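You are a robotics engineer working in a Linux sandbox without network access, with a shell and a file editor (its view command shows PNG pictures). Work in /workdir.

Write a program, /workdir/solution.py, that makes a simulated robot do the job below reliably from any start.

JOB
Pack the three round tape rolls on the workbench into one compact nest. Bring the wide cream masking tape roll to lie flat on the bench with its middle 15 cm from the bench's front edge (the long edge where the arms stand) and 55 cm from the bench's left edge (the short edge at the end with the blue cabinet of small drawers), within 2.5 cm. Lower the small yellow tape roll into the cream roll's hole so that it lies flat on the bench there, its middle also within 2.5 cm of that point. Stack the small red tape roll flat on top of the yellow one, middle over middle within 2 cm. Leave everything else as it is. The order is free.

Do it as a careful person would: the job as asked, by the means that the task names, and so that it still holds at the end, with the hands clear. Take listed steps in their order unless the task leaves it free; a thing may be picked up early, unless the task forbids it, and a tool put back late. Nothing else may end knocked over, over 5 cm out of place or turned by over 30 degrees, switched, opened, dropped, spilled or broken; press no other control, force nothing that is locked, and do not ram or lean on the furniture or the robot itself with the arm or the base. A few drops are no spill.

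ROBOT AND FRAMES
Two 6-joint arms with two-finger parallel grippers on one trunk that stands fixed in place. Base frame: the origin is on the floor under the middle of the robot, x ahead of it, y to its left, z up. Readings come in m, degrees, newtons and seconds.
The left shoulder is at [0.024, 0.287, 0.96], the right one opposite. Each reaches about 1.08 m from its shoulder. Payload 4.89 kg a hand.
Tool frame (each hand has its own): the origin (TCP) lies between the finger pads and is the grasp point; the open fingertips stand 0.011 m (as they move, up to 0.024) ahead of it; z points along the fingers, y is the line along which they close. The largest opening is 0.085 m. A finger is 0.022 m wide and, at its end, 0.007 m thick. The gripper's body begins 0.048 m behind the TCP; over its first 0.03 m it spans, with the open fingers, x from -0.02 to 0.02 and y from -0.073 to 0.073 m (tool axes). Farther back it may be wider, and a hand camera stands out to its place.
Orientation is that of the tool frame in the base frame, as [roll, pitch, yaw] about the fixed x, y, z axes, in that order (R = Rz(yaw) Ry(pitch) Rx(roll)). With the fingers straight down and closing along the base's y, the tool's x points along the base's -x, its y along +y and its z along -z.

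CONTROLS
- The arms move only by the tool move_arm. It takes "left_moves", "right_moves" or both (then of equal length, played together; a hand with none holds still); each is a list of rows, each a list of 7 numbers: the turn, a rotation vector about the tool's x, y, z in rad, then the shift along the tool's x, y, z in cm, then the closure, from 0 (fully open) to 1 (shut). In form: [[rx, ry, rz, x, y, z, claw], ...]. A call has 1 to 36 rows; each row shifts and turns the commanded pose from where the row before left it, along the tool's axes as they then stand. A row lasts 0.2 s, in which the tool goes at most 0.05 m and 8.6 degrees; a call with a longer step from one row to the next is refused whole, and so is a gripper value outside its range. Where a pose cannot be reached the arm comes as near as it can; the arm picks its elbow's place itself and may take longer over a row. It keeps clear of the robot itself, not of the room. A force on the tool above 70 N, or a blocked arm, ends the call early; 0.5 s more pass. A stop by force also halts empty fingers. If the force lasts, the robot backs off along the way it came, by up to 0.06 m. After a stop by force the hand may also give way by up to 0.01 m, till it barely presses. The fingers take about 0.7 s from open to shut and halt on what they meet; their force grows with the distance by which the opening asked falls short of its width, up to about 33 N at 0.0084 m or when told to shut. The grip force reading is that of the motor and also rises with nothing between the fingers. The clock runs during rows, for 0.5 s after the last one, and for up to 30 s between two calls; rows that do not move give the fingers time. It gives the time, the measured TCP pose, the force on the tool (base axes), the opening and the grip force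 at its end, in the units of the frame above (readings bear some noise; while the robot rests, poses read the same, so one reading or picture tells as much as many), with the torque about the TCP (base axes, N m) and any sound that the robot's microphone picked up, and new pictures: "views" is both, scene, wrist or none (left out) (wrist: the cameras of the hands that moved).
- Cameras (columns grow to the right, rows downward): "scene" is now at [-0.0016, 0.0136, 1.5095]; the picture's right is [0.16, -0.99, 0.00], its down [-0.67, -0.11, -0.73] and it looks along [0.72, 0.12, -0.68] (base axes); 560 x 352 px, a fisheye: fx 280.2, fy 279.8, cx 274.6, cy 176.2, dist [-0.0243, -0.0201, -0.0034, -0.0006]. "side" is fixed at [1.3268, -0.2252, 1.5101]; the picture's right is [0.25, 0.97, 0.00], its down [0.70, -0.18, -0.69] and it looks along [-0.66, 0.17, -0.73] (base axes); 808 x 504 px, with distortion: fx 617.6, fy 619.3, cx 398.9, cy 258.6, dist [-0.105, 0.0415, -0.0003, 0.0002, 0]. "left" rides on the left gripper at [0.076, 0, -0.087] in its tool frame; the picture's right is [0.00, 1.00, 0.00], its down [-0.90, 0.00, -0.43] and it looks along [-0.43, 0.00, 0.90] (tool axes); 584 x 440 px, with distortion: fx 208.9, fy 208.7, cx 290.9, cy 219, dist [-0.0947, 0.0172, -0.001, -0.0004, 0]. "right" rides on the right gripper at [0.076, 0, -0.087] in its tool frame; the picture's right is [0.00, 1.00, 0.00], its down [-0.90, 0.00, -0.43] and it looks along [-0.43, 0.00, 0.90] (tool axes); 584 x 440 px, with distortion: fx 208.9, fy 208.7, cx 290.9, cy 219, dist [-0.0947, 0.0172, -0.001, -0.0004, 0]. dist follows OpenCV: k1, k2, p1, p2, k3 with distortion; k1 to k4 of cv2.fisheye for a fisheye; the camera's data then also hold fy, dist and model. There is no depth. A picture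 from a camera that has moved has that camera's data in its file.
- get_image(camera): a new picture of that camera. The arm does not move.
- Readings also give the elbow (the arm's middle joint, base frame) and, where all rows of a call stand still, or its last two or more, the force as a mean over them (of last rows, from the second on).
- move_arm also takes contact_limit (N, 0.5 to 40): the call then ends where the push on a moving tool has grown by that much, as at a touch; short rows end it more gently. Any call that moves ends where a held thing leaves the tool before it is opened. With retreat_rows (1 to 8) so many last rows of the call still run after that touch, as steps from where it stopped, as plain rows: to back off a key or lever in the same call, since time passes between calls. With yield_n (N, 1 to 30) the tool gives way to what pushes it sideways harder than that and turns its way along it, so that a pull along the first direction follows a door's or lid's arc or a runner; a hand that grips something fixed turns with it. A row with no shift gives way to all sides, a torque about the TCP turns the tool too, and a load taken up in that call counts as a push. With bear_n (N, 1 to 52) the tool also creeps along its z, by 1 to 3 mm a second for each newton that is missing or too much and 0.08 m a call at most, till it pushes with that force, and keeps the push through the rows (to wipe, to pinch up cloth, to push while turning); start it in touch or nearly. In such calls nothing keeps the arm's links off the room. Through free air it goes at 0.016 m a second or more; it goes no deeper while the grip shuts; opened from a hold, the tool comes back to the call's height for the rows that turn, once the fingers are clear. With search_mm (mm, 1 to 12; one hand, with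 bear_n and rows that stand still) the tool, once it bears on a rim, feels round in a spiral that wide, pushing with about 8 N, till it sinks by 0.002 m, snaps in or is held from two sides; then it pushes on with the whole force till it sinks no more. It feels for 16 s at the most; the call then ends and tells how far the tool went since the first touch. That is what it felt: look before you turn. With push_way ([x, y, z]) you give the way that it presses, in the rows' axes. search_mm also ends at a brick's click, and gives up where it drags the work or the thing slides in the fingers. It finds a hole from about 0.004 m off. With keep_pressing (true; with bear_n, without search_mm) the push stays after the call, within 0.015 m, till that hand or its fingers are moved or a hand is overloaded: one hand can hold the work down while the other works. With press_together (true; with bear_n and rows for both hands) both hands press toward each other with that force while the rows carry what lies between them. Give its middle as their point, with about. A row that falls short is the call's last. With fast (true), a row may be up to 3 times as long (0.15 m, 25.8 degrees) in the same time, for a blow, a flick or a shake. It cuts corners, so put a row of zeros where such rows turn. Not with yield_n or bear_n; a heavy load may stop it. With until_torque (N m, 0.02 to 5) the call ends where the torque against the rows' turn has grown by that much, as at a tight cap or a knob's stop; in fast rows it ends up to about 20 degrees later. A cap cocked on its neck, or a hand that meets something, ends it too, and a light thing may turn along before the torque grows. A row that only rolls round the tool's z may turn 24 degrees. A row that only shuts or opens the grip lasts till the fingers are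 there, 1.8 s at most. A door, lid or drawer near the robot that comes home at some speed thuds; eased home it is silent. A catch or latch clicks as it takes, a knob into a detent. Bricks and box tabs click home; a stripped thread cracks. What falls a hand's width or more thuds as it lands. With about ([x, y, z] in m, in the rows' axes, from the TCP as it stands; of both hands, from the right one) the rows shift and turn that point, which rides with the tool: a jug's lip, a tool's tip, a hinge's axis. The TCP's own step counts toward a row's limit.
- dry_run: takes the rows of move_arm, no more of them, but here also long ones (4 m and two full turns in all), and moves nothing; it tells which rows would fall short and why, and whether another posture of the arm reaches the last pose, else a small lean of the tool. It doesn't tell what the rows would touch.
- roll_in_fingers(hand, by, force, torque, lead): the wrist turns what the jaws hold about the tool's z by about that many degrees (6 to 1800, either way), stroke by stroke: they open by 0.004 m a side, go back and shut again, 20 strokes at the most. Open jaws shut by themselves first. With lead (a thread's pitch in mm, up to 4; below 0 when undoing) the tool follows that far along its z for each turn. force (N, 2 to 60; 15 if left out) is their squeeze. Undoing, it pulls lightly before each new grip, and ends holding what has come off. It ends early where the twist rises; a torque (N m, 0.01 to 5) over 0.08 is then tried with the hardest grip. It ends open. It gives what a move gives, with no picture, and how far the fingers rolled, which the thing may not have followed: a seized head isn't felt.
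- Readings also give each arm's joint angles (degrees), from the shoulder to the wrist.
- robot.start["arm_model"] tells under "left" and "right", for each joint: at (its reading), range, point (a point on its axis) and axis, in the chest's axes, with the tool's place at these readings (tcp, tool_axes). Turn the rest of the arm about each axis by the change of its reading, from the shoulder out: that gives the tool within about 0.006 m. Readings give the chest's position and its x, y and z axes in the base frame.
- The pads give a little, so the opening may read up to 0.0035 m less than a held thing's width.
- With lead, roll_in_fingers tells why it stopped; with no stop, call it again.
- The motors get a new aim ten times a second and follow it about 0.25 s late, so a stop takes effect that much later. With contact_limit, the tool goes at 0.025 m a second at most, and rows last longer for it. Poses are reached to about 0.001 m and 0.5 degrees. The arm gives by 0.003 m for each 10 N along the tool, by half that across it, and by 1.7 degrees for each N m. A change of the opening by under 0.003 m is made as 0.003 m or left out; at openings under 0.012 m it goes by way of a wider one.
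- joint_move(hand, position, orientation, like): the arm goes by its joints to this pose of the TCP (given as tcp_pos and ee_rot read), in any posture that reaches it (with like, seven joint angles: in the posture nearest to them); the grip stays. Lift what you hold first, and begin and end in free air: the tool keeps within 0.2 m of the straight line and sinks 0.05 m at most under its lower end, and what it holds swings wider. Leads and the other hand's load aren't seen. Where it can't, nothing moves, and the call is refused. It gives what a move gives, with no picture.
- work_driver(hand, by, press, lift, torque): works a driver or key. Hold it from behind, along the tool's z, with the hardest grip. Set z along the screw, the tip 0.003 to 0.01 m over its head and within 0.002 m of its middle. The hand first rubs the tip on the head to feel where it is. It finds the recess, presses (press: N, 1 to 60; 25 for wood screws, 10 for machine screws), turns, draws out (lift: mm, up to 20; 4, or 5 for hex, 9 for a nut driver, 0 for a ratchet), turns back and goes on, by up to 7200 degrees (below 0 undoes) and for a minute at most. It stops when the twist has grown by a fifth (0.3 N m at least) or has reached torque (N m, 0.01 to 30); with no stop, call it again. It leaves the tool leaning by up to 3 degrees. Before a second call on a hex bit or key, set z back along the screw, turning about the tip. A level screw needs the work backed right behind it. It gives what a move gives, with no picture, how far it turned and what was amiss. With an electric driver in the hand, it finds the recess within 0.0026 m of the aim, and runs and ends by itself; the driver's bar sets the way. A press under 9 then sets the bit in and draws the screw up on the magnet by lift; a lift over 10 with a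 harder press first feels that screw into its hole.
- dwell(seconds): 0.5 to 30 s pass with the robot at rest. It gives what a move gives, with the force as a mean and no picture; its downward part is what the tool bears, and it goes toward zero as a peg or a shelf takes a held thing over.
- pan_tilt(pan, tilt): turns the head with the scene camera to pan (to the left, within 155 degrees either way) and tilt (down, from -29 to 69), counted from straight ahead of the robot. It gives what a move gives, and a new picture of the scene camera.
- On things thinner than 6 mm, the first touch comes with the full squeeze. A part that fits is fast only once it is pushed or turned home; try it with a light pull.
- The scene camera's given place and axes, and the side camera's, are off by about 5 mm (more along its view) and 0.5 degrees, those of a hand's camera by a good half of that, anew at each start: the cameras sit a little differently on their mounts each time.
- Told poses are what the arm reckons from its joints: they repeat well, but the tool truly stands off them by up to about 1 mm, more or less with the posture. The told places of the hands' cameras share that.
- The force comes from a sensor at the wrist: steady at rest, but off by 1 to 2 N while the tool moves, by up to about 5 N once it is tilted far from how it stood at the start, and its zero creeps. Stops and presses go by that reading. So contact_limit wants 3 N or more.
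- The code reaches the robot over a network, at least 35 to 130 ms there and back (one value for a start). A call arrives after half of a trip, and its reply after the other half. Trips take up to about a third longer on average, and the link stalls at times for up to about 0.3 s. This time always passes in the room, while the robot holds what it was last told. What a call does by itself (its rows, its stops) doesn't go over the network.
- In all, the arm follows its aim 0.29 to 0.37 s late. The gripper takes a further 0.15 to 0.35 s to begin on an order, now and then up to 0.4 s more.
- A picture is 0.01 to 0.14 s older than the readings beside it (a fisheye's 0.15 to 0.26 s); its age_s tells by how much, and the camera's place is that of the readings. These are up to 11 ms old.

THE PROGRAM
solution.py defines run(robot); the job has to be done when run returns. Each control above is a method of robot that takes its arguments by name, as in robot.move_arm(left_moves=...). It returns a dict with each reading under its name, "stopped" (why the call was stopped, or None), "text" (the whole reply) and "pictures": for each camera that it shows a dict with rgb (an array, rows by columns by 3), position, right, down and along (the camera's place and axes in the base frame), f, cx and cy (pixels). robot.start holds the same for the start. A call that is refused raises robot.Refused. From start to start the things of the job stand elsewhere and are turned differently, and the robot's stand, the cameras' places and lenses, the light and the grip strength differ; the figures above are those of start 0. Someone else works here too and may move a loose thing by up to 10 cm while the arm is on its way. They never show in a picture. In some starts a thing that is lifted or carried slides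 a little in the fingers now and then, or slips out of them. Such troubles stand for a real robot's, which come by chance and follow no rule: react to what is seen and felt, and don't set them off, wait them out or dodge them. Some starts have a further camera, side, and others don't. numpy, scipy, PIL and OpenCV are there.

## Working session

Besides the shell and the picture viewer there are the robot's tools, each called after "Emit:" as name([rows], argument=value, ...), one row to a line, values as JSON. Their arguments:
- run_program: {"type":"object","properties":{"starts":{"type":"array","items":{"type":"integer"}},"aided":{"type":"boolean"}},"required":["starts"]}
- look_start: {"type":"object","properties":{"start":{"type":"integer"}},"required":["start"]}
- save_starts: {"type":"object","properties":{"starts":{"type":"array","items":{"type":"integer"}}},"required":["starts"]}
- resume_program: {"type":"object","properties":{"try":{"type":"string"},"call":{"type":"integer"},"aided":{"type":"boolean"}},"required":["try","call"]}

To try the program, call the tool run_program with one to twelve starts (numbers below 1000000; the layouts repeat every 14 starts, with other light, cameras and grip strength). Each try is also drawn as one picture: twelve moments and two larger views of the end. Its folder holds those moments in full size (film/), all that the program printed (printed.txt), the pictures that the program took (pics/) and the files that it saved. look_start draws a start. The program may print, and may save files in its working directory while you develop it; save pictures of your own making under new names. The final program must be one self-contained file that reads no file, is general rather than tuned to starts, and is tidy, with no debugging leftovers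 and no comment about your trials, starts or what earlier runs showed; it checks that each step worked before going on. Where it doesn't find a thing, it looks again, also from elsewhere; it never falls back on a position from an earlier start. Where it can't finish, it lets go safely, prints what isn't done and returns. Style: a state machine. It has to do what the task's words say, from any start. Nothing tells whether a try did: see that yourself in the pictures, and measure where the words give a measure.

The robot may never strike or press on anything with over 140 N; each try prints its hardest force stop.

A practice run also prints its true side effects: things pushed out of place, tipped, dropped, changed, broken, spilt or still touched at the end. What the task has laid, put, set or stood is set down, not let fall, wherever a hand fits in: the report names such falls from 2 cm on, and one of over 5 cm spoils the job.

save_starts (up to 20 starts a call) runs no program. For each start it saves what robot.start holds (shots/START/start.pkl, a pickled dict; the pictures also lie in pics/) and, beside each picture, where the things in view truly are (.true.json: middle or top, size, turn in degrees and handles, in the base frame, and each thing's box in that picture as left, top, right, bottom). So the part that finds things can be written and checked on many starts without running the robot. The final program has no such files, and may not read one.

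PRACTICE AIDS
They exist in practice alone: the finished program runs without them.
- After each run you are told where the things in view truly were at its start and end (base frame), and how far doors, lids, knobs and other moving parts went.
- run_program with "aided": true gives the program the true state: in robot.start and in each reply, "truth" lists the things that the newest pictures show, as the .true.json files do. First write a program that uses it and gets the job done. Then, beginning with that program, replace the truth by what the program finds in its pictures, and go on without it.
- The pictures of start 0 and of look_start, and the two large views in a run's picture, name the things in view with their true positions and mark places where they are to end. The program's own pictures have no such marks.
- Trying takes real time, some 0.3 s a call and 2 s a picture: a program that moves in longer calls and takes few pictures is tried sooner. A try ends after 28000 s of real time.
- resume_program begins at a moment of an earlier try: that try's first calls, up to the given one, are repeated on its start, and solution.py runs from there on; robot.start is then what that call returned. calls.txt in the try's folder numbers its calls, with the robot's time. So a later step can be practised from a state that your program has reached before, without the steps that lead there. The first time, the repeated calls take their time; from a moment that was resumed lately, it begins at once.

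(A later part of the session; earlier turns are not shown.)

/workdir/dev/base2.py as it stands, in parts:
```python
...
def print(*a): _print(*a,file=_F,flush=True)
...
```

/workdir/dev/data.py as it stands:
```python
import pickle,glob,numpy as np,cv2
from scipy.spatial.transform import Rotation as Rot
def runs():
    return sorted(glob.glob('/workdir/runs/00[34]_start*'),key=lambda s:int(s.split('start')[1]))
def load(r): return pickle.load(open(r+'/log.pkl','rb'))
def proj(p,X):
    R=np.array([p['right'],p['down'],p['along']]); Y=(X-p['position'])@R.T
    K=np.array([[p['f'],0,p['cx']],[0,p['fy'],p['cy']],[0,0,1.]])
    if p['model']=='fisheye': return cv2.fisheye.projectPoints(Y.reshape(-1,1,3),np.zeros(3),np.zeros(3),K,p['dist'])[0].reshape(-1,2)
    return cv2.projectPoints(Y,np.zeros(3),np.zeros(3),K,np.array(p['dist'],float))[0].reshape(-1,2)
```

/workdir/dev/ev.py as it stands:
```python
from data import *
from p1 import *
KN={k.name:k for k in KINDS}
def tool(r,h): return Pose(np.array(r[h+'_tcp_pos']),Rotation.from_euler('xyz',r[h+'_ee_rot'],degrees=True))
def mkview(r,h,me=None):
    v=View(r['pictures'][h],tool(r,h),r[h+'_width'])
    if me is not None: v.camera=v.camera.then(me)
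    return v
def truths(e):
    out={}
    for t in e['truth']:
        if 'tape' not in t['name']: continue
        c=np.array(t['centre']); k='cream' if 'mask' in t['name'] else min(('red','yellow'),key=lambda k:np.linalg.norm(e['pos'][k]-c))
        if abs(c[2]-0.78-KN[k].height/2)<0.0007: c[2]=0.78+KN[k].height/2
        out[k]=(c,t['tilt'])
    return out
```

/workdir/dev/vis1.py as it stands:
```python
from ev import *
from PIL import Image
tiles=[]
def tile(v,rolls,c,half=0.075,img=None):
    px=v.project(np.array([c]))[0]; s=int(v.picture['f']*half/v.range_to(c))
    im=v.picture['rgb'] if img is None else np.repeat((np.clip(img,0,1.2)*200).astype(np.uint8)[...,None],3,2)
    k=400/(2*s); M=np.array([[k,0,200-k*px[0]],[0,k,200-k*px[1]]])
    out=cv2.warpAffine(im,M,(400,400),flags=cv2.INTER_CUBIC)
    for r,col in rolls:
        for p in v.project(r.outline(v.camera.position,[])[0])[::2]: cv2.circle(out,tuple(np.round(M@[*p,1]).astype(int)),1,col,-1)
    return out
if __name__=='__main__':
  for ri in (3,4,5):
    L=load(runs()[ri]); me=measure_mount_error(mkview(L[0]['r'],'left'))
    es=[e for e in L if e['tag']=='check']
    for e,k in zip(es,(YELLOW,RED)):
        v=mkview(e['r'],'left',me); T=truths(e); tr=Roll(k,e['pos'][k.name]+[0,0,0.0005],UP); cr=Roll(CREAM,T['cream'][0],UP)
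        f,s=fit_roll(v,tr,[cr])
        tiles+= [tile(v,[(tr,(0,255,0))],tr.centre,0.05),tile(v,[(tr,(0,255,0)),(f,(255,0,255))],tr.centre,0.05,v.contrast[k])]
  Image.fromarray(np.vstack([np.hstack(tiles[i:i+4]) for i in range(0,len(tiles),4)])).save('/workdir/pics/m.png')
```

Emit:
run_program(starts=[100,101,102,103,104,105,106])

```text
start 100: the program ran to its end; ended at 185 s after 106 calls; force stops 0; side effects: none; picture: runs/012_start100/film.png
truly, at the start (base frame, m): masking tape middle [0.806, 0.009, 0.792], turned 88.0 degrees; workbench front strip top [0.755, -0.1, 0.78], turned -90.0 degrees; insulating tape middle [0.825, -0.127, 0.789], turned -99.0 degrees; insulating tape middle [0.838, -0.317, 0.789], turned 107.0 degrees; tester key middle [0.945, 0.166, 0.807], slid to -0.0 (shut 0.0, open 0.002); parts tester middle [0.964, 0.19, 0.793], turned -90.0 degrees; solder wire dispenser middle [0.926, 0.344, 0.788], turned -87.0 degrees; old 100 F capacitor c10 middle [0.944, -0.003, 0.786], turned -71.0 degrees; old 100 F capacitor c11 middle [0.947, -0.01, 0.786], turned -71.0 degrees; brown power board middle [0.941, -0.035, 0.792], turned to -0.0 degrees (shut -12.0, open 35.0); brown headphone board middle [0.97, 0.002, 0.786], turned to 0.0 degrees (shut -30.0, open 30.0); four-wire ribbon middle [0.958, -0.029, 0.788], turned to 0.0 degrees (shut -35.0, open 5.0)
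truly, at the end (base frame, m): masking tape middle [0.783, 0.201, 0.792], turned 89.0 degrees; workbench front strip top [0.755, -0.1, 0.78], turned -90.0 degrees; insulating tape middle [0.779, 0.196, 0.789], turned -103.0 degrees; insulating tape middle [0.781, 0.198, 0.808], turned 107.0 degrees; tester spring contact middle [0.926, 0.215, 0.79], slid to -0.0 (shut 0.0, open 0.002); tester key middle [0.945, 0.166, 0.807], slid to -0.0 (shut 0.0, open 0.002); solder wire dispenser middle [0.926, 0.344, 0.788], turned -87.0 degrees; parts tester middle [0.964, 0.19, 0.793], turned -90.0 degrees; old 100 F capacitor c10 middle [0.944, -0.003, 0.785], turned -71.0 degrees; old 100 F capacitor c11 middle [0.946, -0.01, 0.785], turned -71.0 degrees; brown headphone board middle [0.97, 0.002, 0.786], turned to 0.0 degrees (shut -30.0, open 30.0); brown power board middle [0.941, -0.035, 0.792], turned to -0.0 degrees (shut -12.0, open 35.0); solder chamber middle [1.061, 0.289, 0.801], turned 90.0 degrees; four-wire ribbon middle [0.958, -0.029, 0.788], turned to 0.0 degrees (shut -35.0, open 5.0); tweezers leg middle [0.913, 0.542, 0.783], turned to -0.0 degrees (shut 0.0, open 4.0); tweezers middle [0.918, 0.531, 0.783], turned -86.0 degrees
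truly, parts that move: tester key slides from 0 (shut) to 2 (open) mm: -0 at the start, -0 to -0 on the way, -0 at the end; brown power board turns from -12 (shut) to 35 (open) degrees: -0 at the start, -0 to -0 on the way, -0 at the end; brown headphone board turns from -30 (shut) to 30 (open) degrees: 0 at the start, 0 to 0 on the way, 0 at the end; four-wire ribbon turns from -35 (shut) to 5 (open) degrees: 0 at the start, 0 to 0 on the way, 0 at the end; tweezers leg turns from 0 (shut) to 4 (open) degrees: -0 at the start, -0 to -0 on the way, -0 at the end; volume wheel turns from 0 (shut) to 240 (open) degrees: -0 at the start, -0 to -0 on the way, -0 at the end; vice jaw slides from 0 (shut) to 8 (open) mm: -0 at the start, -0 to -0 on the way, -0 at the end; desoldering gun switch turns from -12 (shut) to 12 (open) degrees: -12 at the start, -12 to -12 on the way, -12 at the end
Done: the three rolls are nested at the goal.

start 101: the program ran to its end; ended at 209 s after 130 calls; force stops 0; side effects: none; picture: runs/012_start101/film.png
truly, at the start (base frame, m): masking tape middle [0.858, 0.05, 0.792], turned -90.0 degrees; workbench front strip top [0.805, -0.05, 0.78], turned -90.0 degrees; insulating tape middle [0.839, -0.068, 0.789], turned -43.0 degrees; insulating tape middle [0.869, -0.262, 0.789], turned -1.0 degrees
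truly, at the end (base frame, m): masking tape middle [0.834, 0.251, 0.792], turned -93.0 degrees; workbench front strip top [0.805, -0.05, 0.78], turned -90.0 degrees; insulating tape middle [0.831, 0.245, 0.789], turned -44.0 degrees; insulating tape middle [0.832, 0.249, 0.808], turned -2.0 degrees; tester spring contact middle [0.976, 0.265, 0.79], slid to -0.0 (shut 0.0, open 0.002); tester key middle [0.995, 0.216, 0.807], slid to -0.0 (shut 0.0, open 0.002); solder wire dispenser middle [0.976, 0.394, 0.788], turned -87.0 degrees; parts tester middle [1.014, 0.24, 0.793], turned -90.0 degrees; old 100 F capacitor c10 middle [0.994, 0.047, 0.786], turned -71.0 degrees; old 100 F capacitor c11 middle [0.997, 0.04, 0.786], turned -71.0 degrees; brown power board middle [0.991, 0.015, 0.792], turned to -0.0 degrees (shut -12.0, open 35.0); brown headphone board middle [1.02, 0.052, 0.786], turned to 0.0 degrees (shut -30.0, open 30.0); four-wire ribbon middle [1.008, 0.021, 0.788], turned to 0.0 degrees (shut -35.0, open 5.0); solder chamber middle [1.111, 0.339, 0.801], turned 90.0 degrees; tweezers leg middle [0.963, 0.592, 0.783], turned to -0.0 degrees (shut 0.0, open 4.0)
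truly, parts that move: tweezers leg turns from 0 (shut) to 4 (open) degrees: -0 at the start, -0 to -0 on the way, -0 at the end; brown power board turns from -12 (shut) to 35 (open) degrees: -0 at the start, -0 to -0 on the way, -0 at the end; screwdriver tighten key slides from 0 (shut) to 1 (open) mm: -0 at the start, -0 to -0 on the way, -0 at the end; four-wire ribbon turns from -35 (shut) to 5 (open) degrees: 0 at the start, 0 to 0 on the way, 0 at the end; brown headphone board turns from -30 (shut) to 30 (open) degrees: 0 at the start, 0 to 0 on the way, 0 at the end; nippers handle turns from 0 (shut) to 21 (open) degrees: -0 at the start, -0 to -0 on the way, -0 at the end; desoldering gun switch turns from -12 (shut) to 12 (open) degrees: -12 at the start, -12 to -12 on the way, -12 at the end; tester key slides from 0 (shut) to 2 (open) mm: -0 at the start, -0 to -0 on the way, -0 at the end
The yellow roll: it slipped out of the fingers.
Done: the three rolls are nested at the goal.

start 102: the program ran to its end; ended at 188 s after 112 calls; force stops 0; side effects: none; picture: runs/012_start102/film.png
truly, at the start (base frame, m): masking tape middle [0.871, 0.029, 0.792], turned 27.0 degrees; workbench front strip top [0.805, -0.05, 0.78], turned -90.0 degrees; insulating tape middle [0.866, -0.122, 0.789], turned 142.0 degrees; insulating tape middle [0.89, -0.318, 0.789], turned 3.0 degrees; tester key middle [0.995, 0.216, 0.807], slid to -0.0 (shut 0.0, open 0.002); solder wire dispenser middle [0.976, 0.394, 0.788], turned -87.0 degrees; parts tester middle [1.014, 0.24, 0.793], turned -90.0 degrees
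truly, at the end (base frame, m): masking tape middle [0.837, 0.251, 0.792], turned 27.0 degrees; workbench front strip top [0.805, -0.05, 0.78], turned -90.0 degrees; insulating tape middle [0.832, 0.245, 0.789], turned 142.0 degrees; insulating tape middle [0.835, 0.248, 0.808], turned 3.0 degrees; tester key middle [0.995, 0.216, 0.807], slid to -0.0 (shut 0.0, open 0.002); solder wire dispenser middle [0.976, 0.394, 0.788], turned -87.0 degrees; parts tester middle [1.014, 0.24, 0.793], turned -90.0 degrees; old 100 F capacitor c10 middle [0.994, 0.047, 0.785], turned -71.0 degrees; old 100 F capacitor c11 middle [0.996, 0.04, 0.785], turned -71.0 degrees; brown power board middle [0.991, 0.015, 0.792], turned to -0.0 degrees (shut -12.0, open 35.0); brown headphone board middle [1.02, 0.052, 0.786], turned to 0.0 degrees (shut -30.0, open 30.0); four-wire ribbon middle [1.008, 0.021, 0.788], turned to 0.0 degrees (shut -35.0, open 5.0); solder chamber middle [1.111, 0.339, 0.801], turned 90.0 degrees
truly, parts that move: tester key slides from 0 (shut) to 2 (open) mm: -0 at the start, -0 to -0 on the way, -0 at the end; tweezers leg turns from 0 (shut) to 4 (open) degrees: -0 at the start, -0 to -0 on the way, -0 at the end; brown power board turns from -12 (shut) to 35 (open) degrees: -0 at the start, -0 to -0 on the way, -0 at the end; four-wire ribbon turns from -35 (shut) to 5 (open) degrees: 0 at the start, 0 to 0 on the way, 0 at the end; brown headphone board turns from -30 (shut) to 30 (open) degrees: 0 at the start, 0 to 0 on the way, 0 at the end; nippers handle turns from 0 (shut) to 21 (open) degrees: -0 at the start, -0 to -0 on the way, -0 at the end; desoldering gun switch turns from -12 (shut) to 12 (open) degrees: -12 at the start, -12 to -12 on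 the way, -12 at the end; vice jaw slides from 0 (shut) to 8 (open) mm: -0 at the start, -0 to -0 on the way, -0 at the end
No hand can take the yellow roll as it seems to lie; looking again.
Done: the three rolls are nested at the goal.

start 103: the program ran to its end; ended at 184 s after 112 calls; force stops 0; side effects: none; picture: runs/012_start103/film.png
truly, at the start (base frame, m): masking tape middle [0.864, 0.065, 0.792], turned -7.0 degrees; workbench front strip top [0.805, -0.05, 0.78], turned -90.0 degrees; insulating tape middle [0.896, -0.069, 0.789], turned -151.0 degrees; insulating tape middle [0.855, -0.262, 0.789], turned -42.0 degrees
truly, at the end (base frame, m): masking tape middle [0.832, 0.246, 0.792], turned -8.0 degrees; workbench front strip top [0.805, -0.05, 0.78], turned -90.0 degrees; insulating tape middle [0.837, 0.253, 0.789], turned -152.0 degrees; insulating tape middle [0.834, 0.249, 0.808], turned -43.0 degrees; tester spring contact middle [0.976, 0.265, 0.79], slid to -0.0 (shut 0.0, open 0.002); tester key middle [0.995, 0.216, 0.807], slid to -0.0 (shut 0.0, open 0.002); solder wire dispenser middle [0.976, 0.394, 0.788], turned -87.0 degrees; parts tester middle [1.014, 0.24, 0.793], turned -90.0 degrees; brown power board middle [0.991, 0.015, 0.792], turned to -0.0 degrees (shut -12.0, open 35.0); brown headphone board middle [1.02, 0.052, 0.786], turned to 0.0 degrees (shut -30.0, open 30.0); four-wire ribbon middle [1.008, 0.021, 0.788], turned to 0.0 degrees (shut -35.0, open 5.0); solder chamber middle [1.111, 0.339, 0.801], turned 90.0 degrees; tweezers leg middle [0.963, 0.592, 0.783], turned to -0.0 degrees (shut 0.0, open 4.0)
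truly, parts that move: tweezers leg turns from 0 (shut) to 4 (open) degrees: -0 at the start, -0 to -0 on the way, -0 at the end; brown power board turns from -12 (shut) to 35 (open) degrees: -0 at the start, -0 to -0 on the way, -0 at the end; four-wire ribbon turns from -35 (shut) to 5 (open) degrees: 0 at the start, 0 to 0 on the way, 0 at the end; brown headphone board turns from -30 (shut) to 30 (open) degrees: 0 at the start, 0 to 0 on the way, 0 at the end; nippers handle turns from 0 (shut) to 21 (open) degrees: -0 at the start, -0 to -0 on the way, -0 at the end; screwdriver bit turns from 0 (shut) to 360 (open) degrees: -0 at the start, -0 to -0 on the way, 0 at the end; volume wheel turns from 0 (shut) to 240 (open) degrees: -0 at the start, -0 to -0 on the way, -0 at the end; tester key slides from 0 (shut) to 2 (open) mm: -0 at the start, -0 to -0 on the way, -0 at the end
Done: the three rolls are nested at the goal.

start 104: the program ran to its end; ended at 184 s after 106 calls; force stops 0; side effects: none; picture: runs/012_start104/film.png
truly, at the start (base frame, m): masking tape middle [0.89, 0.0, 0.792], turned -90.0 degrees; workbench front strip top [0.805, -0.1, 0.78], turned -90.0 degrees; insulating tape middle [0.888, -0.126, 0.789], turned 107.0 degrees; insulating tape middle [0.863, -0.313, 0.789], turned -124.0 degrees; tester key middle [0.995, 0.166, 0.807], slid to -0.0 (shut 0.0, open 0.002); parts tester middle [1.014, 0.19, 0.793], turned -90.0 degrees; solder wire dispenser middle [0.976, 0.344, 0.788], turned -87.0 degrees; old 100 F capacitor c10 middle [0.994, -0.003, 0.786], turned -71.0 degrees; old 100 F capacitor c11 middle [0.997, -0.01, 0.786], turned -71.0 degrees; brown power board middle [0.991, -0.035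, 0.792], turned to -0.0 degrees (shut -12.0, open 35.0); soldering iron middle [1.019, -0.2, 0.797], turned -89.0 degrees
truly, at the end (base frame, m): masking tape middle [0.828, 0.197, 0.792], turned -88.0 degrees; workbench front strip top [0.805, -0.1, 0.78], turned -90.0 degrees; insulating tape middle [0.831, 0.203, 0.789], turned 107.0 degrees; insulating tape middle [0.828, 0.199, 0.808], turned -125.0 degrees; tester key middle [0.995, 0.166, 0.807], slid to -0.0 (shut 0.0, open 0.002); solder wire dispenser middle [0.976, 0.344, 0.788], turned -87.0 degrees; parts tester middle [1.014, 0.19, 0.793], turned -90.0 degrees; old 100 F capacitor c10 middle [0.994, -0.003, 0.785], turned -71.0 degrees; old 100 F capacitor c11 middle [0.996, -0.01, 0.785], turned -71.0 degrees; brown power board middle [0.991, -0.035, 0.792], turned to -0.0 degrees (shut -12.0, open 35.0); brown headphone board middle [1.02, 0.002, 0.786], turned to 0.0 degrees (shut -30.0, open 30.0); four-wire ribbon middle [1.008, -0.029, 0.788], turned to 0.0 degrees (shut -35.0, open 5.0); solder chamber middle [1.111, 0.289, 0.801], turned 90.0 degrees; tweezers leg middle [0.963, 0.542, 0.783], turned to -0.0 degrees (shut 0.0, open 4.0); tweezers middle [0.968, 0.531, 0.783], turned -86.0 degrees
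truly, parts that move: tester key slides from 0 (shut) to 2 (open) mm: -0 at the start, -0 to -0 on the way, -0 at the end; brown power board turns from -12 (shut) to 35 (open) degrees: -0 at the start, -0 to -0 on the way, -0 at the end; tweezers leg turns from 0 (shut) to 4 (open) degrees: -0 at the start, -0 to -0 on the way, -0 at the end; four-wire ribbon turns from -35 (shut) to 5 (open) degrees: 0 at the start, 0 to 0 on the way, 0 at the end; brown headphone board turns from -30 (shut) to 30 (open) degrees: 0 at the start, 0 to 0 on the way, 0 at the end; volume wheel turns from 0 (shut) to 240 (open) degrees: -0 at the start, -0 to -0 on the way, -0 at the end; screwdriver bit turns from 0 (shut) to 360 (open) degrees: -0 at the start, -0 to -0 on the way, 0 at the end; vice jaw slides from 0 (shut) to 8 (open) mm: -0 at the start, -0 to -0 on the way, -0 at the end
Done: the three rolls are nested at the goal.

start 105: the program ran to its end; ended at 210 s after 121 calls; force stops 0; side effects: none; picture: runs/012_start105/film.png
truly, at the start (base frame, m): masking tape middle [0.827, 0.03, 0.792], turned 97.0 degrees; workbench front strip top [0.805, -0.05, 0.78], turned -90.0 degrees; insulating tape middle [0.849, -0.109, 0.789], turned -169.0 degrees; insulating tape middle [0.85, -0.239, 0.789], turned 133.0 degrees; soldering iron middle [1.019, -0.15, 0.797], turned -89.0 degrees; handheld battery drawer middle [1.04, -0.532, 0.788], slid to 0.0001 (shut 0.0, open 0.058)
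truly, at the end (base frame, m): masking tape middle [0.828, 0.248, 0.792], turned 94.0 degrees; workbench front strip top [0.805, -0.05, 0.78], turned -90.0 degrees; insulating tape middle [0.832, 0.254, 0.789], turned -170.0 degrees; insulating tape middle [0.829, 0.252, 0.808], turned 133.0 degrees; tester spring contact middle [0.976, 0.265, 0.79], slid to -0.0 (shut 0.0, open 0.002); tester key middle [0.995, 0.216, 0.807], slid to -0.0 (shut 0.0, open 0.002); solder wire dispenser middle [0.976, 0.394, 0.788], turned -87.0 degrees; parts tester middle [1.014, 0.24, 0.793], turned -90.0 degrees; brown power board middle [0.991, 0.015, 0.792], turned to -0.0 degrees (shut -12.0, open 35.0); brown headphone board middle [1.02, 0.052, 0.786], turned to 0.0 degrees (shut -30.0, open 30.0); four-wire ribbon middle [1.008, 0.021, 0.788], turned to 0.0 degrees (shut -35.0, open 5.0); solder chamber middle [1.111, 0.339, 0.801], turned 90.0 degrees
truly, parts that move: handheld battery drawer slides from 0 (shut) to 58 (open) mm: 0.1 at the start, 0.1 to 0.1 on the way, 0.1 at the end; tweezers leg turns from 0 (shut) to 4 (open) degrees: -0 at the start, -0 to -0 on the way, -0 at the end; brown power board turns from -12 (shut) to 35 (open) degrees: -0 at the start, -0 to -0 on the way, -0 at the end; four-wire ribbon turns from -35 (shut) to 5 (open) degrees: 0 at the start, 0 to 0 on the way, 0 at the end; brown headphone board turns from -30 (shut) to 30 (open) degrees: 0 at the start, 0 to 0 on the way, 0 at the end; nippers handle turns from 0 (shut) to 21 (open) degrees: -0 at the start, -0 to -0 on the way, -0 at the end; screwdriver bit turns from 0 (shut) to 360 (open) degrees: -0 at the start, -0 to -0 on the way, -0 at the end; volume wheel turns from 0 (shut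) to 240 (open) degrees: -0 at the start, -0 to -0 on the way, -0 at the end
The cream roll: it is not seen where it was.
Done: the three rolls are nested at the goal.

start 106: the program ran to its end; ended at 184 s after 106 calls; force stops 0; side effects: none; picture: runs/012_start106/film.png
truly, at the start (base frame, m): masking tape middle [0.863, -0.015, 0.792], turned 59.0 degrees; workbench front strip top [0.805, -0.1, 0.78], turned -90.0 degrees; insulating tape middle [0.873, -0.168, 0.789], turned 51.0 degrees; insulating tape middle [0.848, -0.281, 0.789], turned -56.0 degrees; solder wire dispenser middle [0.976, 0.344, 0.788], turned -87.0 degrees; tester key middle [0.995, 0.166, 0.807], slid to -0.0 (shut 0.0, open 0.002); parts tester middle [1.014, 0.19, 0.793], turned -90.0 degrees
truly, at the end (base frame, m): masking tape middle [0.831, 0.203, 0.792], turned 56.0 degrees; workbench front strip top [0.805, -0.1, 0.78], turned -90.0 degrees; insulating tape middle [0.827, 0.197, 0.789], turned 49.0 degrees; insulating tape middle [0.829, 0.201, 0.808], turned -50.0 degrees; tester key middle [0.995, 0.166, 0.807], slid to -0.0 (shut 0.0, open 0.002); solder wire dispenser middle [0.976, 0.344, 0.788], turned -87.0 degrees; parts tester middle [1.014, 0.19, 0.793], turned -90.0 degrees; brown headphone board middle [1.02, 0.002, 0.786], turned to 0.0 degrees (shut -30.0, open 30.0); brown power board middle [0.991, -0.035, 0.792], turned to -0.0 degrees (shut -12.0, open 35.0); solder chamber middle [1.111, 0.289, 0.801], turned 90.0 degrees; four-wire ribbon middle [1.008, -0.029, 0.788], turned to 0.0 degrees (shut -35.0, open 5.0); tweezers leg middle [0.963, 0.542, 0.783], turned to -0.0 degrees (shut 0.0, open 4.0); tweezers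 middle [0.968, 0.531, 0.783], turned -86.0 degrees
truly, parts that move: tester key slides from 0 (shut) to 2 (open) mm: -0 at the start, -0 to -0 on the way, -0 at the end; tweezers leg turns from 0 (shut) to 4 (open) degrees: -0 at the start, -0 to -0 on the way, -0 at the end; brown power board turns from -12 (shut) to 35 (open) degrees: -0 at the start, -0 to -0 on the way, -0 at the end; four-wire ribbon turns from -35 (shut) to 5 (open) degrees: 0 at the start, 0 to 0 on the way, 0 at the end; brown headphone board turns from -30 (shut) to 30 (open) degrees: 0 at the start, 0 to 0 on the way, 0 at the end; volume wheel turns from 0 (shut) to 240 (open) degrees: -0 at the start, -0 to -0 on the way, -0 at the end; screwdriver bit turns from 0 (shut) to 360 (open) degrees: -0 at the start, -0 to -0 on the way, 0 at the end; nippers handle turns from 0 (shut) to 21 (open) degrees: -0 at the start, -0 to -0 on the way, -0 at the end
The red roll: it slipped out of the fingers.
Done: the three rolls are nested at the goal.
```

```bash
cd /workdir && python3 - <<'EOF'
import json,glob
f=sorted(glob.glob('/workdir/shots/4/pics/*scene*.true.json'))[0]
t=json.load(open(f)); t=t if isinstance(t,list) else t.get('things',t)
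for x in t:
    if 'bench' in x['name'] or 'mat' in x['name']: print(x)
EOF
ls runs/012_start102 runs/012_start102/pics | head -40; sed -n 1,45p runs/012_start102/calls.txt | cut -c1-160
```

```text
{'name': 'workbench front strip', 'top': [0.805, -0.05, 0.78], 'size': [1.2, 0.24], 'yaw': -90.0}
runs/012_start102:
calls.txt
film
film.png
pics
printed.txt
solution.py

runs/012_start102/pics:
000_left.json
000_left.png
000_right.json
000_right.png
000_scene.json
000_scene.png
000_side.json
000_side.png
003_right.json
003_right.png
007_left.json
007_left.png
009_left.json
009_left.png
014_left.json
014_left.png
016_left.json
016_left.png
019_left.json
019_left.png
022_left.json
022_left.png
025_left.json
025_left.png
033_left.json
033_left.png
038_right.json
038_right.png
041_right.json
041_right.png
043_right.json
1 1.7 s move_arm
2 3.9 s move_arm
3 4.8 s move_arm
4 7.4 s move_arm
5 9.3 s move_arm
6 10.2 s move_arm
7 11.6 s move_arm
8 12.5 s move_arm
9 14.6 s move_arm
10 18.3 s move_arm
11 19.2 s move_arm
12 20.4 s move_arm
13 21.3 s move_arm
14 23.9 s move_arm
15 24.8 s move_arm
16 27.1 s move_arm
17 28.3 s move_arm
18 29.2 s move_arm
19 32.3 s move_arm
20 33.3 s move_arm
21 36.5 s move_arm
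22 38.0 s move_arm
23 39.5 s move_arm
24 41.2 s move_arm
25 43.8 s move_arm
26 44.7 s move_arm
27 47.7 s move_arm
28 48.8 s move_arm
29 51.7 s move_arm
30 52.6 s move_arm
31 54.0 s move_arm
32 54.9 s move_arm
33 57.5 s move_arm
34 58.4 s move_arm
35 60.8 s move_arm
36 62.0 s move_arm
37 62.9 s move_arm
38 65.3 s move_arm
39 66.2 s move_arm
40 69.5 s move_arm
41 71.0 s move_arm
42 72.5 s move_arm
43 73.6 s move_arm
44 74.7 s move_arm
45 75.6 s move_arm
```

View /workdir/runs/012_start102/film.png

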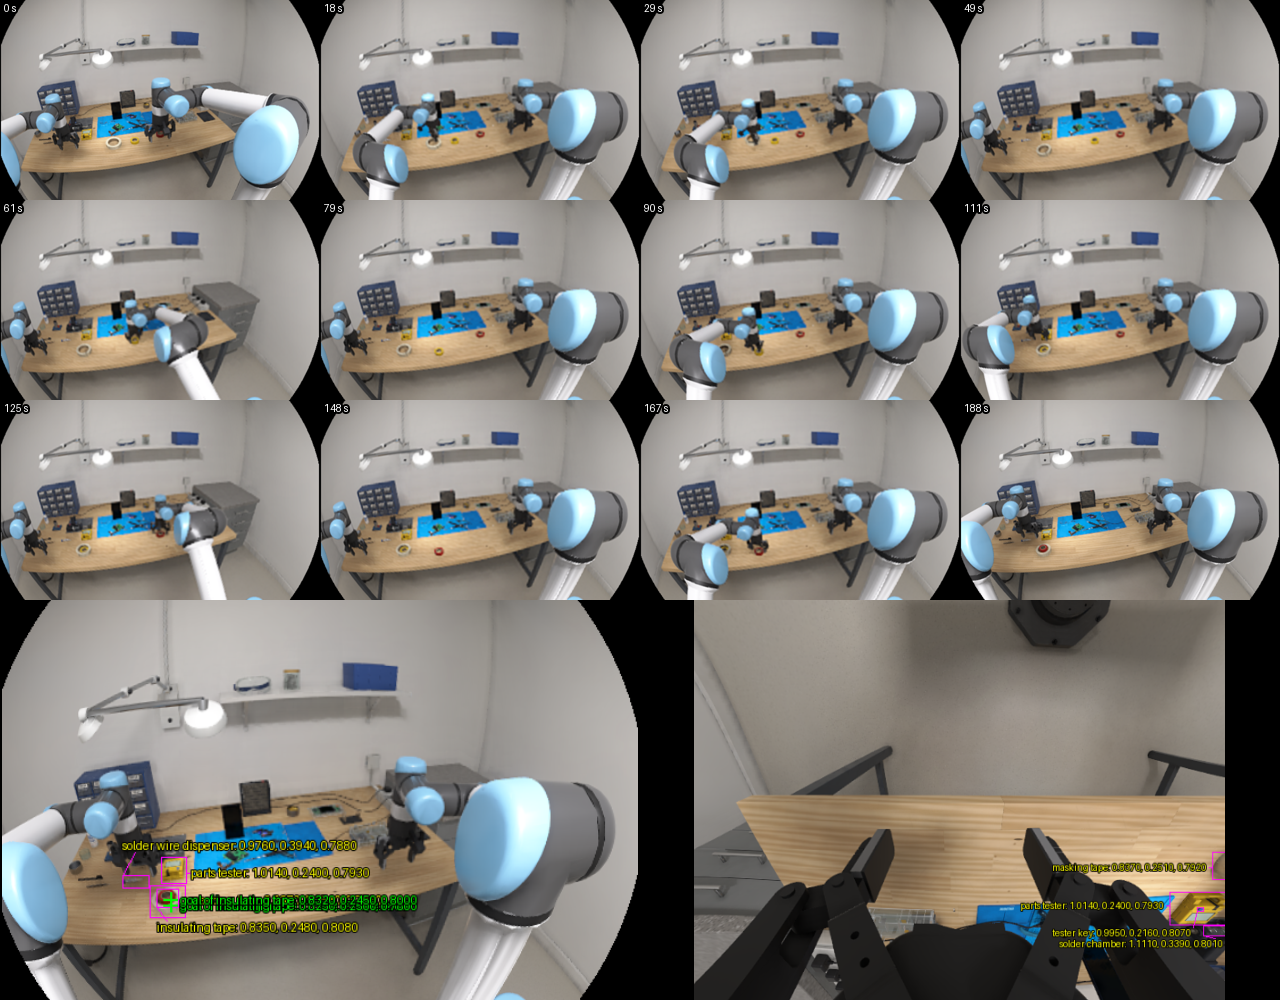

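```bash
cd /workdir && cat dev/p1.py dev/p2.py dev/log_wrap.py > solution.py
```

```text
(no output)
```

Emit:
run_program(starts=[102,105], aided=true)

```text
start 102: the program ran to its end; ended at 185 s after 106 calls; force stops 0; side effects: none; picture: runs/013_start102/film.png
truly, at the start (base frame, m): masking tape middle [0.871, 0.029, 0.792], turned 27.0 degrees; workbench front strip top [0.805, -0.05, 0.78], turned -90.0 degrees; insulating tape middle [0.866, -0.122, 0.789], turned 142.0 degrees; insulating tape middle [0.89, -0.318, 0.789], turned 3.0 degrees; tester key middle [0.995, 0.216, 0.807], slid to -0.0 (shut 0.0, open 0.002); solder wire dispenser middle [0.976, 0.394, 0.788], turned -87.0 degrees; parts tester middle [1.014, 0.24, 0.793], turned -90.0 degrees
truly, at the end (base frame, m): masking tape middle [0.835, 0.251, 0.792], turned 28.0 degrees; workbench front strip top [0.805, -0.05, 0.78], turned -90.0 degrees; insulating tape middle [0.831, 0.245, 0.789], turned 139.0 degrees; insulating tape middle [0.833, 0.248, 0.808], turned 4.0 degrees; tester key middle [0.995, 0.216, 0.807], slid to -0.0 (shut 0.0, open 0.002); solder wire dispenser middle [0.976, 0.394, 0.788], turned -87.0 degrees; parts tester middle [1.014, 0.24, 0.793], turned -90.0 degrees; old 100 F capacitor c10 middle [0.994, 0.047, 0.785], turned -71.0 degrees; old 100 F capacitor c11 middle [0.996, 0.04, 0.785], turned -71.0 degrees; brown power board middle [0.991, 0.015, 0.792], turned to -0.0 degrees (shut -12.0, open 35.0); brown headphone board middle [1.02, 0.052, 0.786], turned to 0.0 degrees (shut -30.0, open 30.0); four-wire ribbon middle [1.008, 0.021, 0.788], turned to 0.0 degrees (shut -35.0, open 5.0); solder chamber middle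 [1.111, 0.339, 0.801], turned 90.0 degrees; tweezers leg middle [0.963, 0.592, 0.783], turned to -0.0 degrees (shut 0.0, open 4.0)
truly, parts that move: tester key slides from 0 (shut) to 2 (open) mm: -0 at the start, -0 to -0 on the way, -0 at the end; tweezers leg turns from 0 (shut) to 4 (open) degrees: -0 at the start, -0 to -0 on the way, -0 at the end; brown power board turns from -12 (shut) to 35 (open) degrees: -0 at the start, -0 to -0 on the way, -0 at the end; four-wire ribbon turns from -35 (shut) to 5 (open) degrees: 0 at the start, 0 to 0 on the way, 0 at the end; brown headphone board turns from -30 (shut) to 30 (open) degrees: 0 at the start, 0 to 0 on the way, 0 at the end; nippers handle turns from 0 (shut) to 21 (open) degrees: -0 at the start, -0 to -0 on the way, -0 at the end; desoldering gun switch turns from -12 (shut) to 12 (open) degrees: -12 at the start, -12 to -12 on the way, -12 at the end; vice jaw slides from 0 (shut) to 8 (open) mm: -0 at the start, -0 to -0 on the way, -0 at the end
Done: the three rolls are nested at the goal.

start 105: the program ran to its end; ended at 184 s after 106 calls; force stops 0; side effects: none; picture: runs/013_start105/film.png
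truly, at the start (base frame, m): masking tape middle [0.827, 0.03, 0.792], turned 97.0 degrees; workbench front strip top [0.805, -0.05, 0.78], turned -90.0 degrees; insulating tape middle [0.849, -0.109, 0.789], turned -169.0 degrees; insulating tape middle [0.85, -0.239, 0.789], turned 133.0 degrees; soldering iron middle [1.019, -0.15, 0.797], turned -89.0 degrees; handheld battery drawer middle [1.04, -0.532, 0.788], slid to 0.0001 (shut 0.0, open 0.058)
truly, at the end (base frame, m): masking tape middle [0.83, 0.247, 0.792], turned 96.0 degrees; workbench front strip top [0.805, -0.05, 0.78], turned -90.0 degrees; insulating tape middle [0.834, 0.254, 0.789], turned -170.0 degrees; insulating tape middle [0.832, 0.25, 0.808], turned 133.0 degrees; tester spring contact middle [0.976, 0.265, 0.79], slid to -0.0 (shut 0.0, open 0.002); tester key middle [0.995, 0.216, 0.807], slid to -0.0 (shut 0.0, open 0.002); solder wire dispenser middle [0.976, 0.394, 0.788], turned -87.0 degrees; parts tester middle [1.014, 0.24, 0.793], turned -90.0 degrees; brown power board middle [0.991, 0.015, 0.792], turned to -0.0 degrees (shut -12.0, open 35.0); brown headphone board middle [1.02, 0.052, 0.786], turned to 0.0 degrees (shut -30.0, open 30.0); four-wire ribbon middle [1.008, 0.021, 0.788], turned to 0.0 degrees (shut -35.0, open 5.0); solder chamber middle [1.111, 0.339, 0.801], turned 90.0 degrees
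truly, parts that move: handheld battery drawer slides from 0 (shut) to 58 (open) mm: 0.1 at the start, 0.1 to 0.1 on the way, 0.1 at the end; tweezers leg turns from 0 (shut) to 4 (open) degrees: -0 at the start, -0 to -0 on the way, -0 at the end; brown power board turns from -12 (shut) to 35 (open) degrees: -0 at the start, -0 to -0 on the way, -0 at the end; four-wire ribbon turns from -35 (shut) to 5 (open) degrees: 0 at the start, 0 to 0 on the way, 0 at the end; brown headphone board turns from -30 (shut) to 30 (open) degrees: 0 at the start, 0 to 0 on the way, 0 at the end; nippers handle turns from 0 (shut) to 21 (open) degrees: -0 at the start, -0 to -0 on the way, -0 at the end; screwdriver bit turns from 0 (shut) to 360 (open) degrees: -0 at the start, -0 to -0 on the way, -0 at the end; volume wheel turns from 0 (shut) to 240 (open) degrees: -0 at the start, -0 to -0 on the way, -0 at the end
Done: the three rolls are nested at the goal.
```

```bash
cd /workdir && cp dev/final_v1.py solution.py; sed -n 1,34p runs/013_start102/log.txt | cut -c1-190; echo; sed -n 1,24p runs/013_start105/log.txt | cut -c1-190; cat dev/full.py dev/lk.py
```

```text
   look 0 r (779.8 -149.5 1000.2) w85.1 | r* err(0.5 -1.2 0.5) tilt 0/0 | y* err(0.4 -1.0 0.5) tilt 0/0 | c* err(0.3 -0.6 -0.3) tilt 0/0
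   look 1 l (760.4 520.2 998.9) w85.1 | r | y | c
   look 2 l (799.9 600.6 999.4) w85.1 | r | y | c
14.0 survey -> PLAN goal [0.83204972 0.25049766 0.        ] height 0.7792 cpu 0.3
14.0 plan -> APPROACH left cream NEST at (871.3 28.4 791.7) ang [-71.  -0.  -0.] w 20 open 43 cpu 0.3
   look 3 l (829.2 13.7 881.4) w42.5 | r | y | c* err(-1.9 0.6 0.2) tilt 0/0
   look 4 l (824.8 14.0 843.3) w42.5 | r | y | c* err(-1.7 0.7 0.2) tilt 0/0
22.8 approach -> GRIP  cpu 0.2
   look 5 l (825.4 13.7 807.4) w42.5 | r | y | c* err(-1.7 0.7 0.2) tilt 0/0
28.1 grip -> CARRY  cpu 0.1
   look 6 l (825.8 14.7 845.8) w18.4 | r | y | cH err(-1.3 0.4 -0.5) tilt 0/0
30.1 carry -> CARRY  cpu 0.1
   look 7 l (790.1 234.3 844.5) w18.4 | r | y | cH err(-2.0 1.0 0.1) tilt 0/0
34.2 carry -> CARRY  cpu 0.1
34.2 carry -> LOWER  cpu 0.0
     stop stopped in row 12 (left hand): the force F [0.1, 0.0, 1.8] w 0.0184
37.2 lower -> RELEASE bottom -0.2 cpu 0.0
39.2 release -> INSPECT  cpu 0.0
   look 8 l (832.7 250.5 900.2) w85.1 | r | y* err(0.4 -1.0 0.5) tilt 0/0 | c* err(-1.0 -0.3 0.2) tilt 0/0
45.8 inspect -> PLAN  cpu 0.1
45.8 plan -> APPROACH right yellow aside at (866.4 -123.0 789.5) ang [20. -0. -0.] w 62 open 85 cpu 0.3
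   look 9 r (867.2 -122.8 876.9) w85.1 | r* err(0.5 -1.2 0.5) tilt 0/0 | y* err(0.9 -0.9 0.2) tilt 0/0 | c* err(-1.0 -0.3 0.2) tilt 0/0
   look 10 r (866.2 -123.2 837.7) w85.1 | r* err(0.5 -1.2 0.5) tilt 0/0 | y* err(0.8 -1.0 0.2) tilt 0/0 | c
58.2 approach -> GRIP  cpu 0.1
   look 11 r (866.6 -122.7 802.4) w85.1 | r | y* err(1.2 -1.3 0.2) tilt 0/0 | c
64.1 grip -> CARRY  cpu 0.1
   look 12 r (866.6 -122.6 840.3) w61.9 | r* err(0.5 -1.2 0.5) tilt 0/0 | yH err(0.4 -0.7 0.2) tilt 0/0 | c
66.1 carry -> CARRY  cpu 0.1
   look 13 r (780.1 -0.7 840.4) w61.9 | r | yH err(1.1 -0.4 0.4) tilt 0/0 | c* err(-1.0 -0.3 0.2) tilt 0/0
69.4 carry -> CARRY  cpu 0.1
69.4 carry -> LOWER  cpu 0.0
     stop stopped in row 13 (right hand): the forc F [-0.6, 0.2, 1.0] w 0.0619
72.7 lower -> RELEASE bottom 0.5 cpu 0.0
74.2 release -> INSPECT  cpu 0.0

   look 0 r (780.3 -149.5 1000.3) w85.1 | r* err(0.1 0.1 0.5) tilt 0/0 | y* err(0.1 0.4 0.5) tilt 0/0 | c* err(0.4 1.6 -0.2) tilt 0/0
   look 1 l (759.2 519.6 999.6) w85.1 | r | y | c
   look 2 l (799.9 600.2 999.1) w85.1 | r | y | c
14.4 survey -> PLAN goal [0.82979029 0.24985933 0.        ] height 0.7793 cpu 0.4
14.4 plan -> APPROACH left cream NEST at (827.4 31.6 791.8) ang [48. -0. -0.] w 20 open 43 cpu 0.3
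   look 3 l (792.7 62.7 882.2) w42.5 | r | y* err(0.3 -1.5 -0.2) tilt 0/0 | c* err(-0.5 -0.6 0.7) tilt 0/0
   look 4 l (792.5 59.6 844.1) w42.5 | r | y* err(-0.3 -0.9 0.7) tilt 0/0 | c* err(-0.6 -0.5 0.7) tilt 0/0
24.6 approach -> GRIP  cpu 0.1
   look 5 l (791.7 60.5 808.3) w42.5 | r | y | c* err(-0.6 -0.5 0.7) tilt 0/0
30.1 grip -> CARRY  cpu 0.3
   look 6 l (791.4 60.7 845.9) w17.8 | r | y* err(-0.1 -1.1 0.7) tilt 0/0 | cH err(-1.0 -0.2 1.1) tilt 0/0
32.1 carry -> CARRY  cpu 0.1
   look 7 l (796.2 280.7 845.9) w17.8 | r | y | cH err(-1.2 -0.2 1.1) tilt 0/0
36.2 carry -> CARRY  cpu 0.1
36.2 carry -> LOWER  cpu 0.0
     stop stopped in row 13 (left hand): the force F [0.1, 0.3, 0.2] w 0.0178
39.4 lower -> RELEASE bottom 0.5 cpu 0.0
40.9 release -> INSPECT  cpu 0.0
   look 8 l (831.0 249.4 899.8) w85.1 | r | y* err(-0.1 -1.1 0.7) tilt 0/0 | c* err(-0.9 -0.3 0.7) tilt 0/0
47.5 inspect -> PLAN  cpu 0.1
47.5 plan -> APPROACH right yellow aside at (848.9 -110.1 789.7) ang [21. -0. -0.] w 62 open 85 cpu 0.3
   look 9 r (848.9 -109.9 877.4) w85.1 | r* err(0.1 -0.3 0.7) tilt 0/0 | y* err(0.2 0.0 0.7) tilt 0/0 | c* err(-0.9 -0.3 0.7) tilt 0/0
   look 10 r (849.3 -108.8 837.5) w85.1 | r* err(-0.1 -0.3 0.7) tilt 0/0 | y* err(0.1 -0.1 0.7) tilt 0/0 | c* err(-0.9 -0.3 0.7) tilt 0/0
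57.5 approach -> GRIP  cpu 0.1
from lk import *
ims=[]
for a in sys.argv[1:]:
    run,i=a.split(':'); e=looks(run)[int(i)]; v=lview(e); im=v.picture['rgb'].copy()
    for r in lrolls(e).values():
        for p in v.project(r.outline(v.camera.position,[])[0])[::3]:
            if np.all(np.abs(p)<2000): cv2.circle(im,tuple(np.round(p).astype(int)),1,(255,0,255),-1)
    cv2.putText(im,a,(4,14),0,0.5,(0,255,0)); ims.append(im)
while len(ims)%3: ims.append(ims[0]*0)
Image.fromarray(np.vstack([np.hstack(ims[i:i+3]) for i in range(0,len(ims),3)])).save('/workdir/pics/m.png')
import sys,pickle
from ev import *
from vis1 import tile
from PIL import Image
def looks(run): return pickle.load(open('/workdir/runs/%s/log.pkl'%run,'rb'))['looks']
def lview(e): return mkview(e['r'],e['hand'],None if e['me'] is None else Pose(e['me'][0],Rotation.from_rotvec(e['me'][1])))
def lrolls(e): return {KN[k]:Roll(KN[k],*v) for k,v in e['rolls'].items()}
if __name__=='__main__':
    L=looks(sys.argv[1]); k=KN[sys.argv[2]]; top=[];bot=[]
    for i in map(int,sys.argv[3:]):
        v=lview(L[i]); R=lrolls(L[i]); r=R.get(k) or lrolls(L[i-1])[k]
        top.append(tile(v,[],r.centre,0.07)); bot.append(tile(v,[(r,(255,0,255))],r.centre,0.07,v.contrast[k] if k is not CREAM else v.likeness[k]))
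    Image.fromarray(np.vstack([np.hstack(top),np.hstack(bot)])).save('/workdir/pics/m.png')
```

```bash
cd /workdir && ls runs/012_start102/pics | grep png | tr '\n' ' '; echo; ls runs/012_start105/pics | grep png | tr '\n' ' '; echo; cat runs/012_start102/pics/014_left.json; cat dev/ev.py | head -40
```

```text
000_left.png 000_right.png 000_scene.png 000_side.png 003_right.png 007_left.png 009_left.png 014_left.png 016_left.png 019_left.png 022_left.png 025_left.png 033_left.png 038_right.png 041_right.png 043_right.png 047_right.png 049_right.png 057_right.png 063_left.png 065_left.png 068_left.png 071_left.png 074_left.png 084_left.png 089_right.png 091_right.png 093_right.png 097_right.png 100_right.png 107_right.png 112_left.png 116_left.png 119_left.png 121_left.png 124_left.png 127_left.png 130_left.png 136_left.png 139_left.png 
000_left.png 000_right.png 000_scene.png 000_side.png 003_right.png 007_left.png 010_left.png 014_left.png 016_left.png 021_left.png 026_right.png 030_left.png 034_left.png 036_left.png 039_left.png 042_left.png 045_left.png 052_left.png 058_right.png 060_right.png 063_right.png 066_right.png 069_right.png 077_right.png 082_left.png 085_left.png 087_left.png 091_left.png 093_left.png 103_left.png 108_right.png 110_right.png 112_right.png 116_right.png 118_right.png 125_right.png 130_left.png 132_left.png 135_left.png 138_left.png 140_left.png 147_left.png 149_left.png 
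{"position": [0.8005, 0.0874, 0.9676], "right": [0.9443, 0.3292, 0.001], "down": [0.2973, -0.8539, 0.4274], "along": [0.1416, -0.4032, -0.9041], "f": 208.9, "cx": 290.9, "cy": 219.0, "fy": 208.7, "dist": [-0.0947, 0.0172, -0.001, -0.0004, 0], "model": "radial", "age_s": 0.03}from data import *
from p1 import *
KN={k.name:k for k in KINDS}
def tool(r,h): return Pose(np.array(r[h+'_tcp_pos']),Rotation.from_euler('xyz',r[h+'_ee_rot'],degrees=True))
def mkview(r,h,me=None):
    v=View(r['pictures'][h],tool(r,h),r[h+'_width'])
    if me is not None: v.camera=v.camera.then(me)
    return v
def truths(e):
    out={}
    for t in e['truth']:
        if 'tape' not in t['name']: continue
        c=np.array(t['centre']); k='cream' if 'mask' in t['name'] else min(('red','yellow'),key=lambda k:np.linalg.norm(e['pos'][k]-c))
        if abs(c[2]-0.78-KN[k].height/2)<0.0007: c[2]=0.78+KN[k].height/2
        out[k]=(c,t['tilt'])
    return out
```

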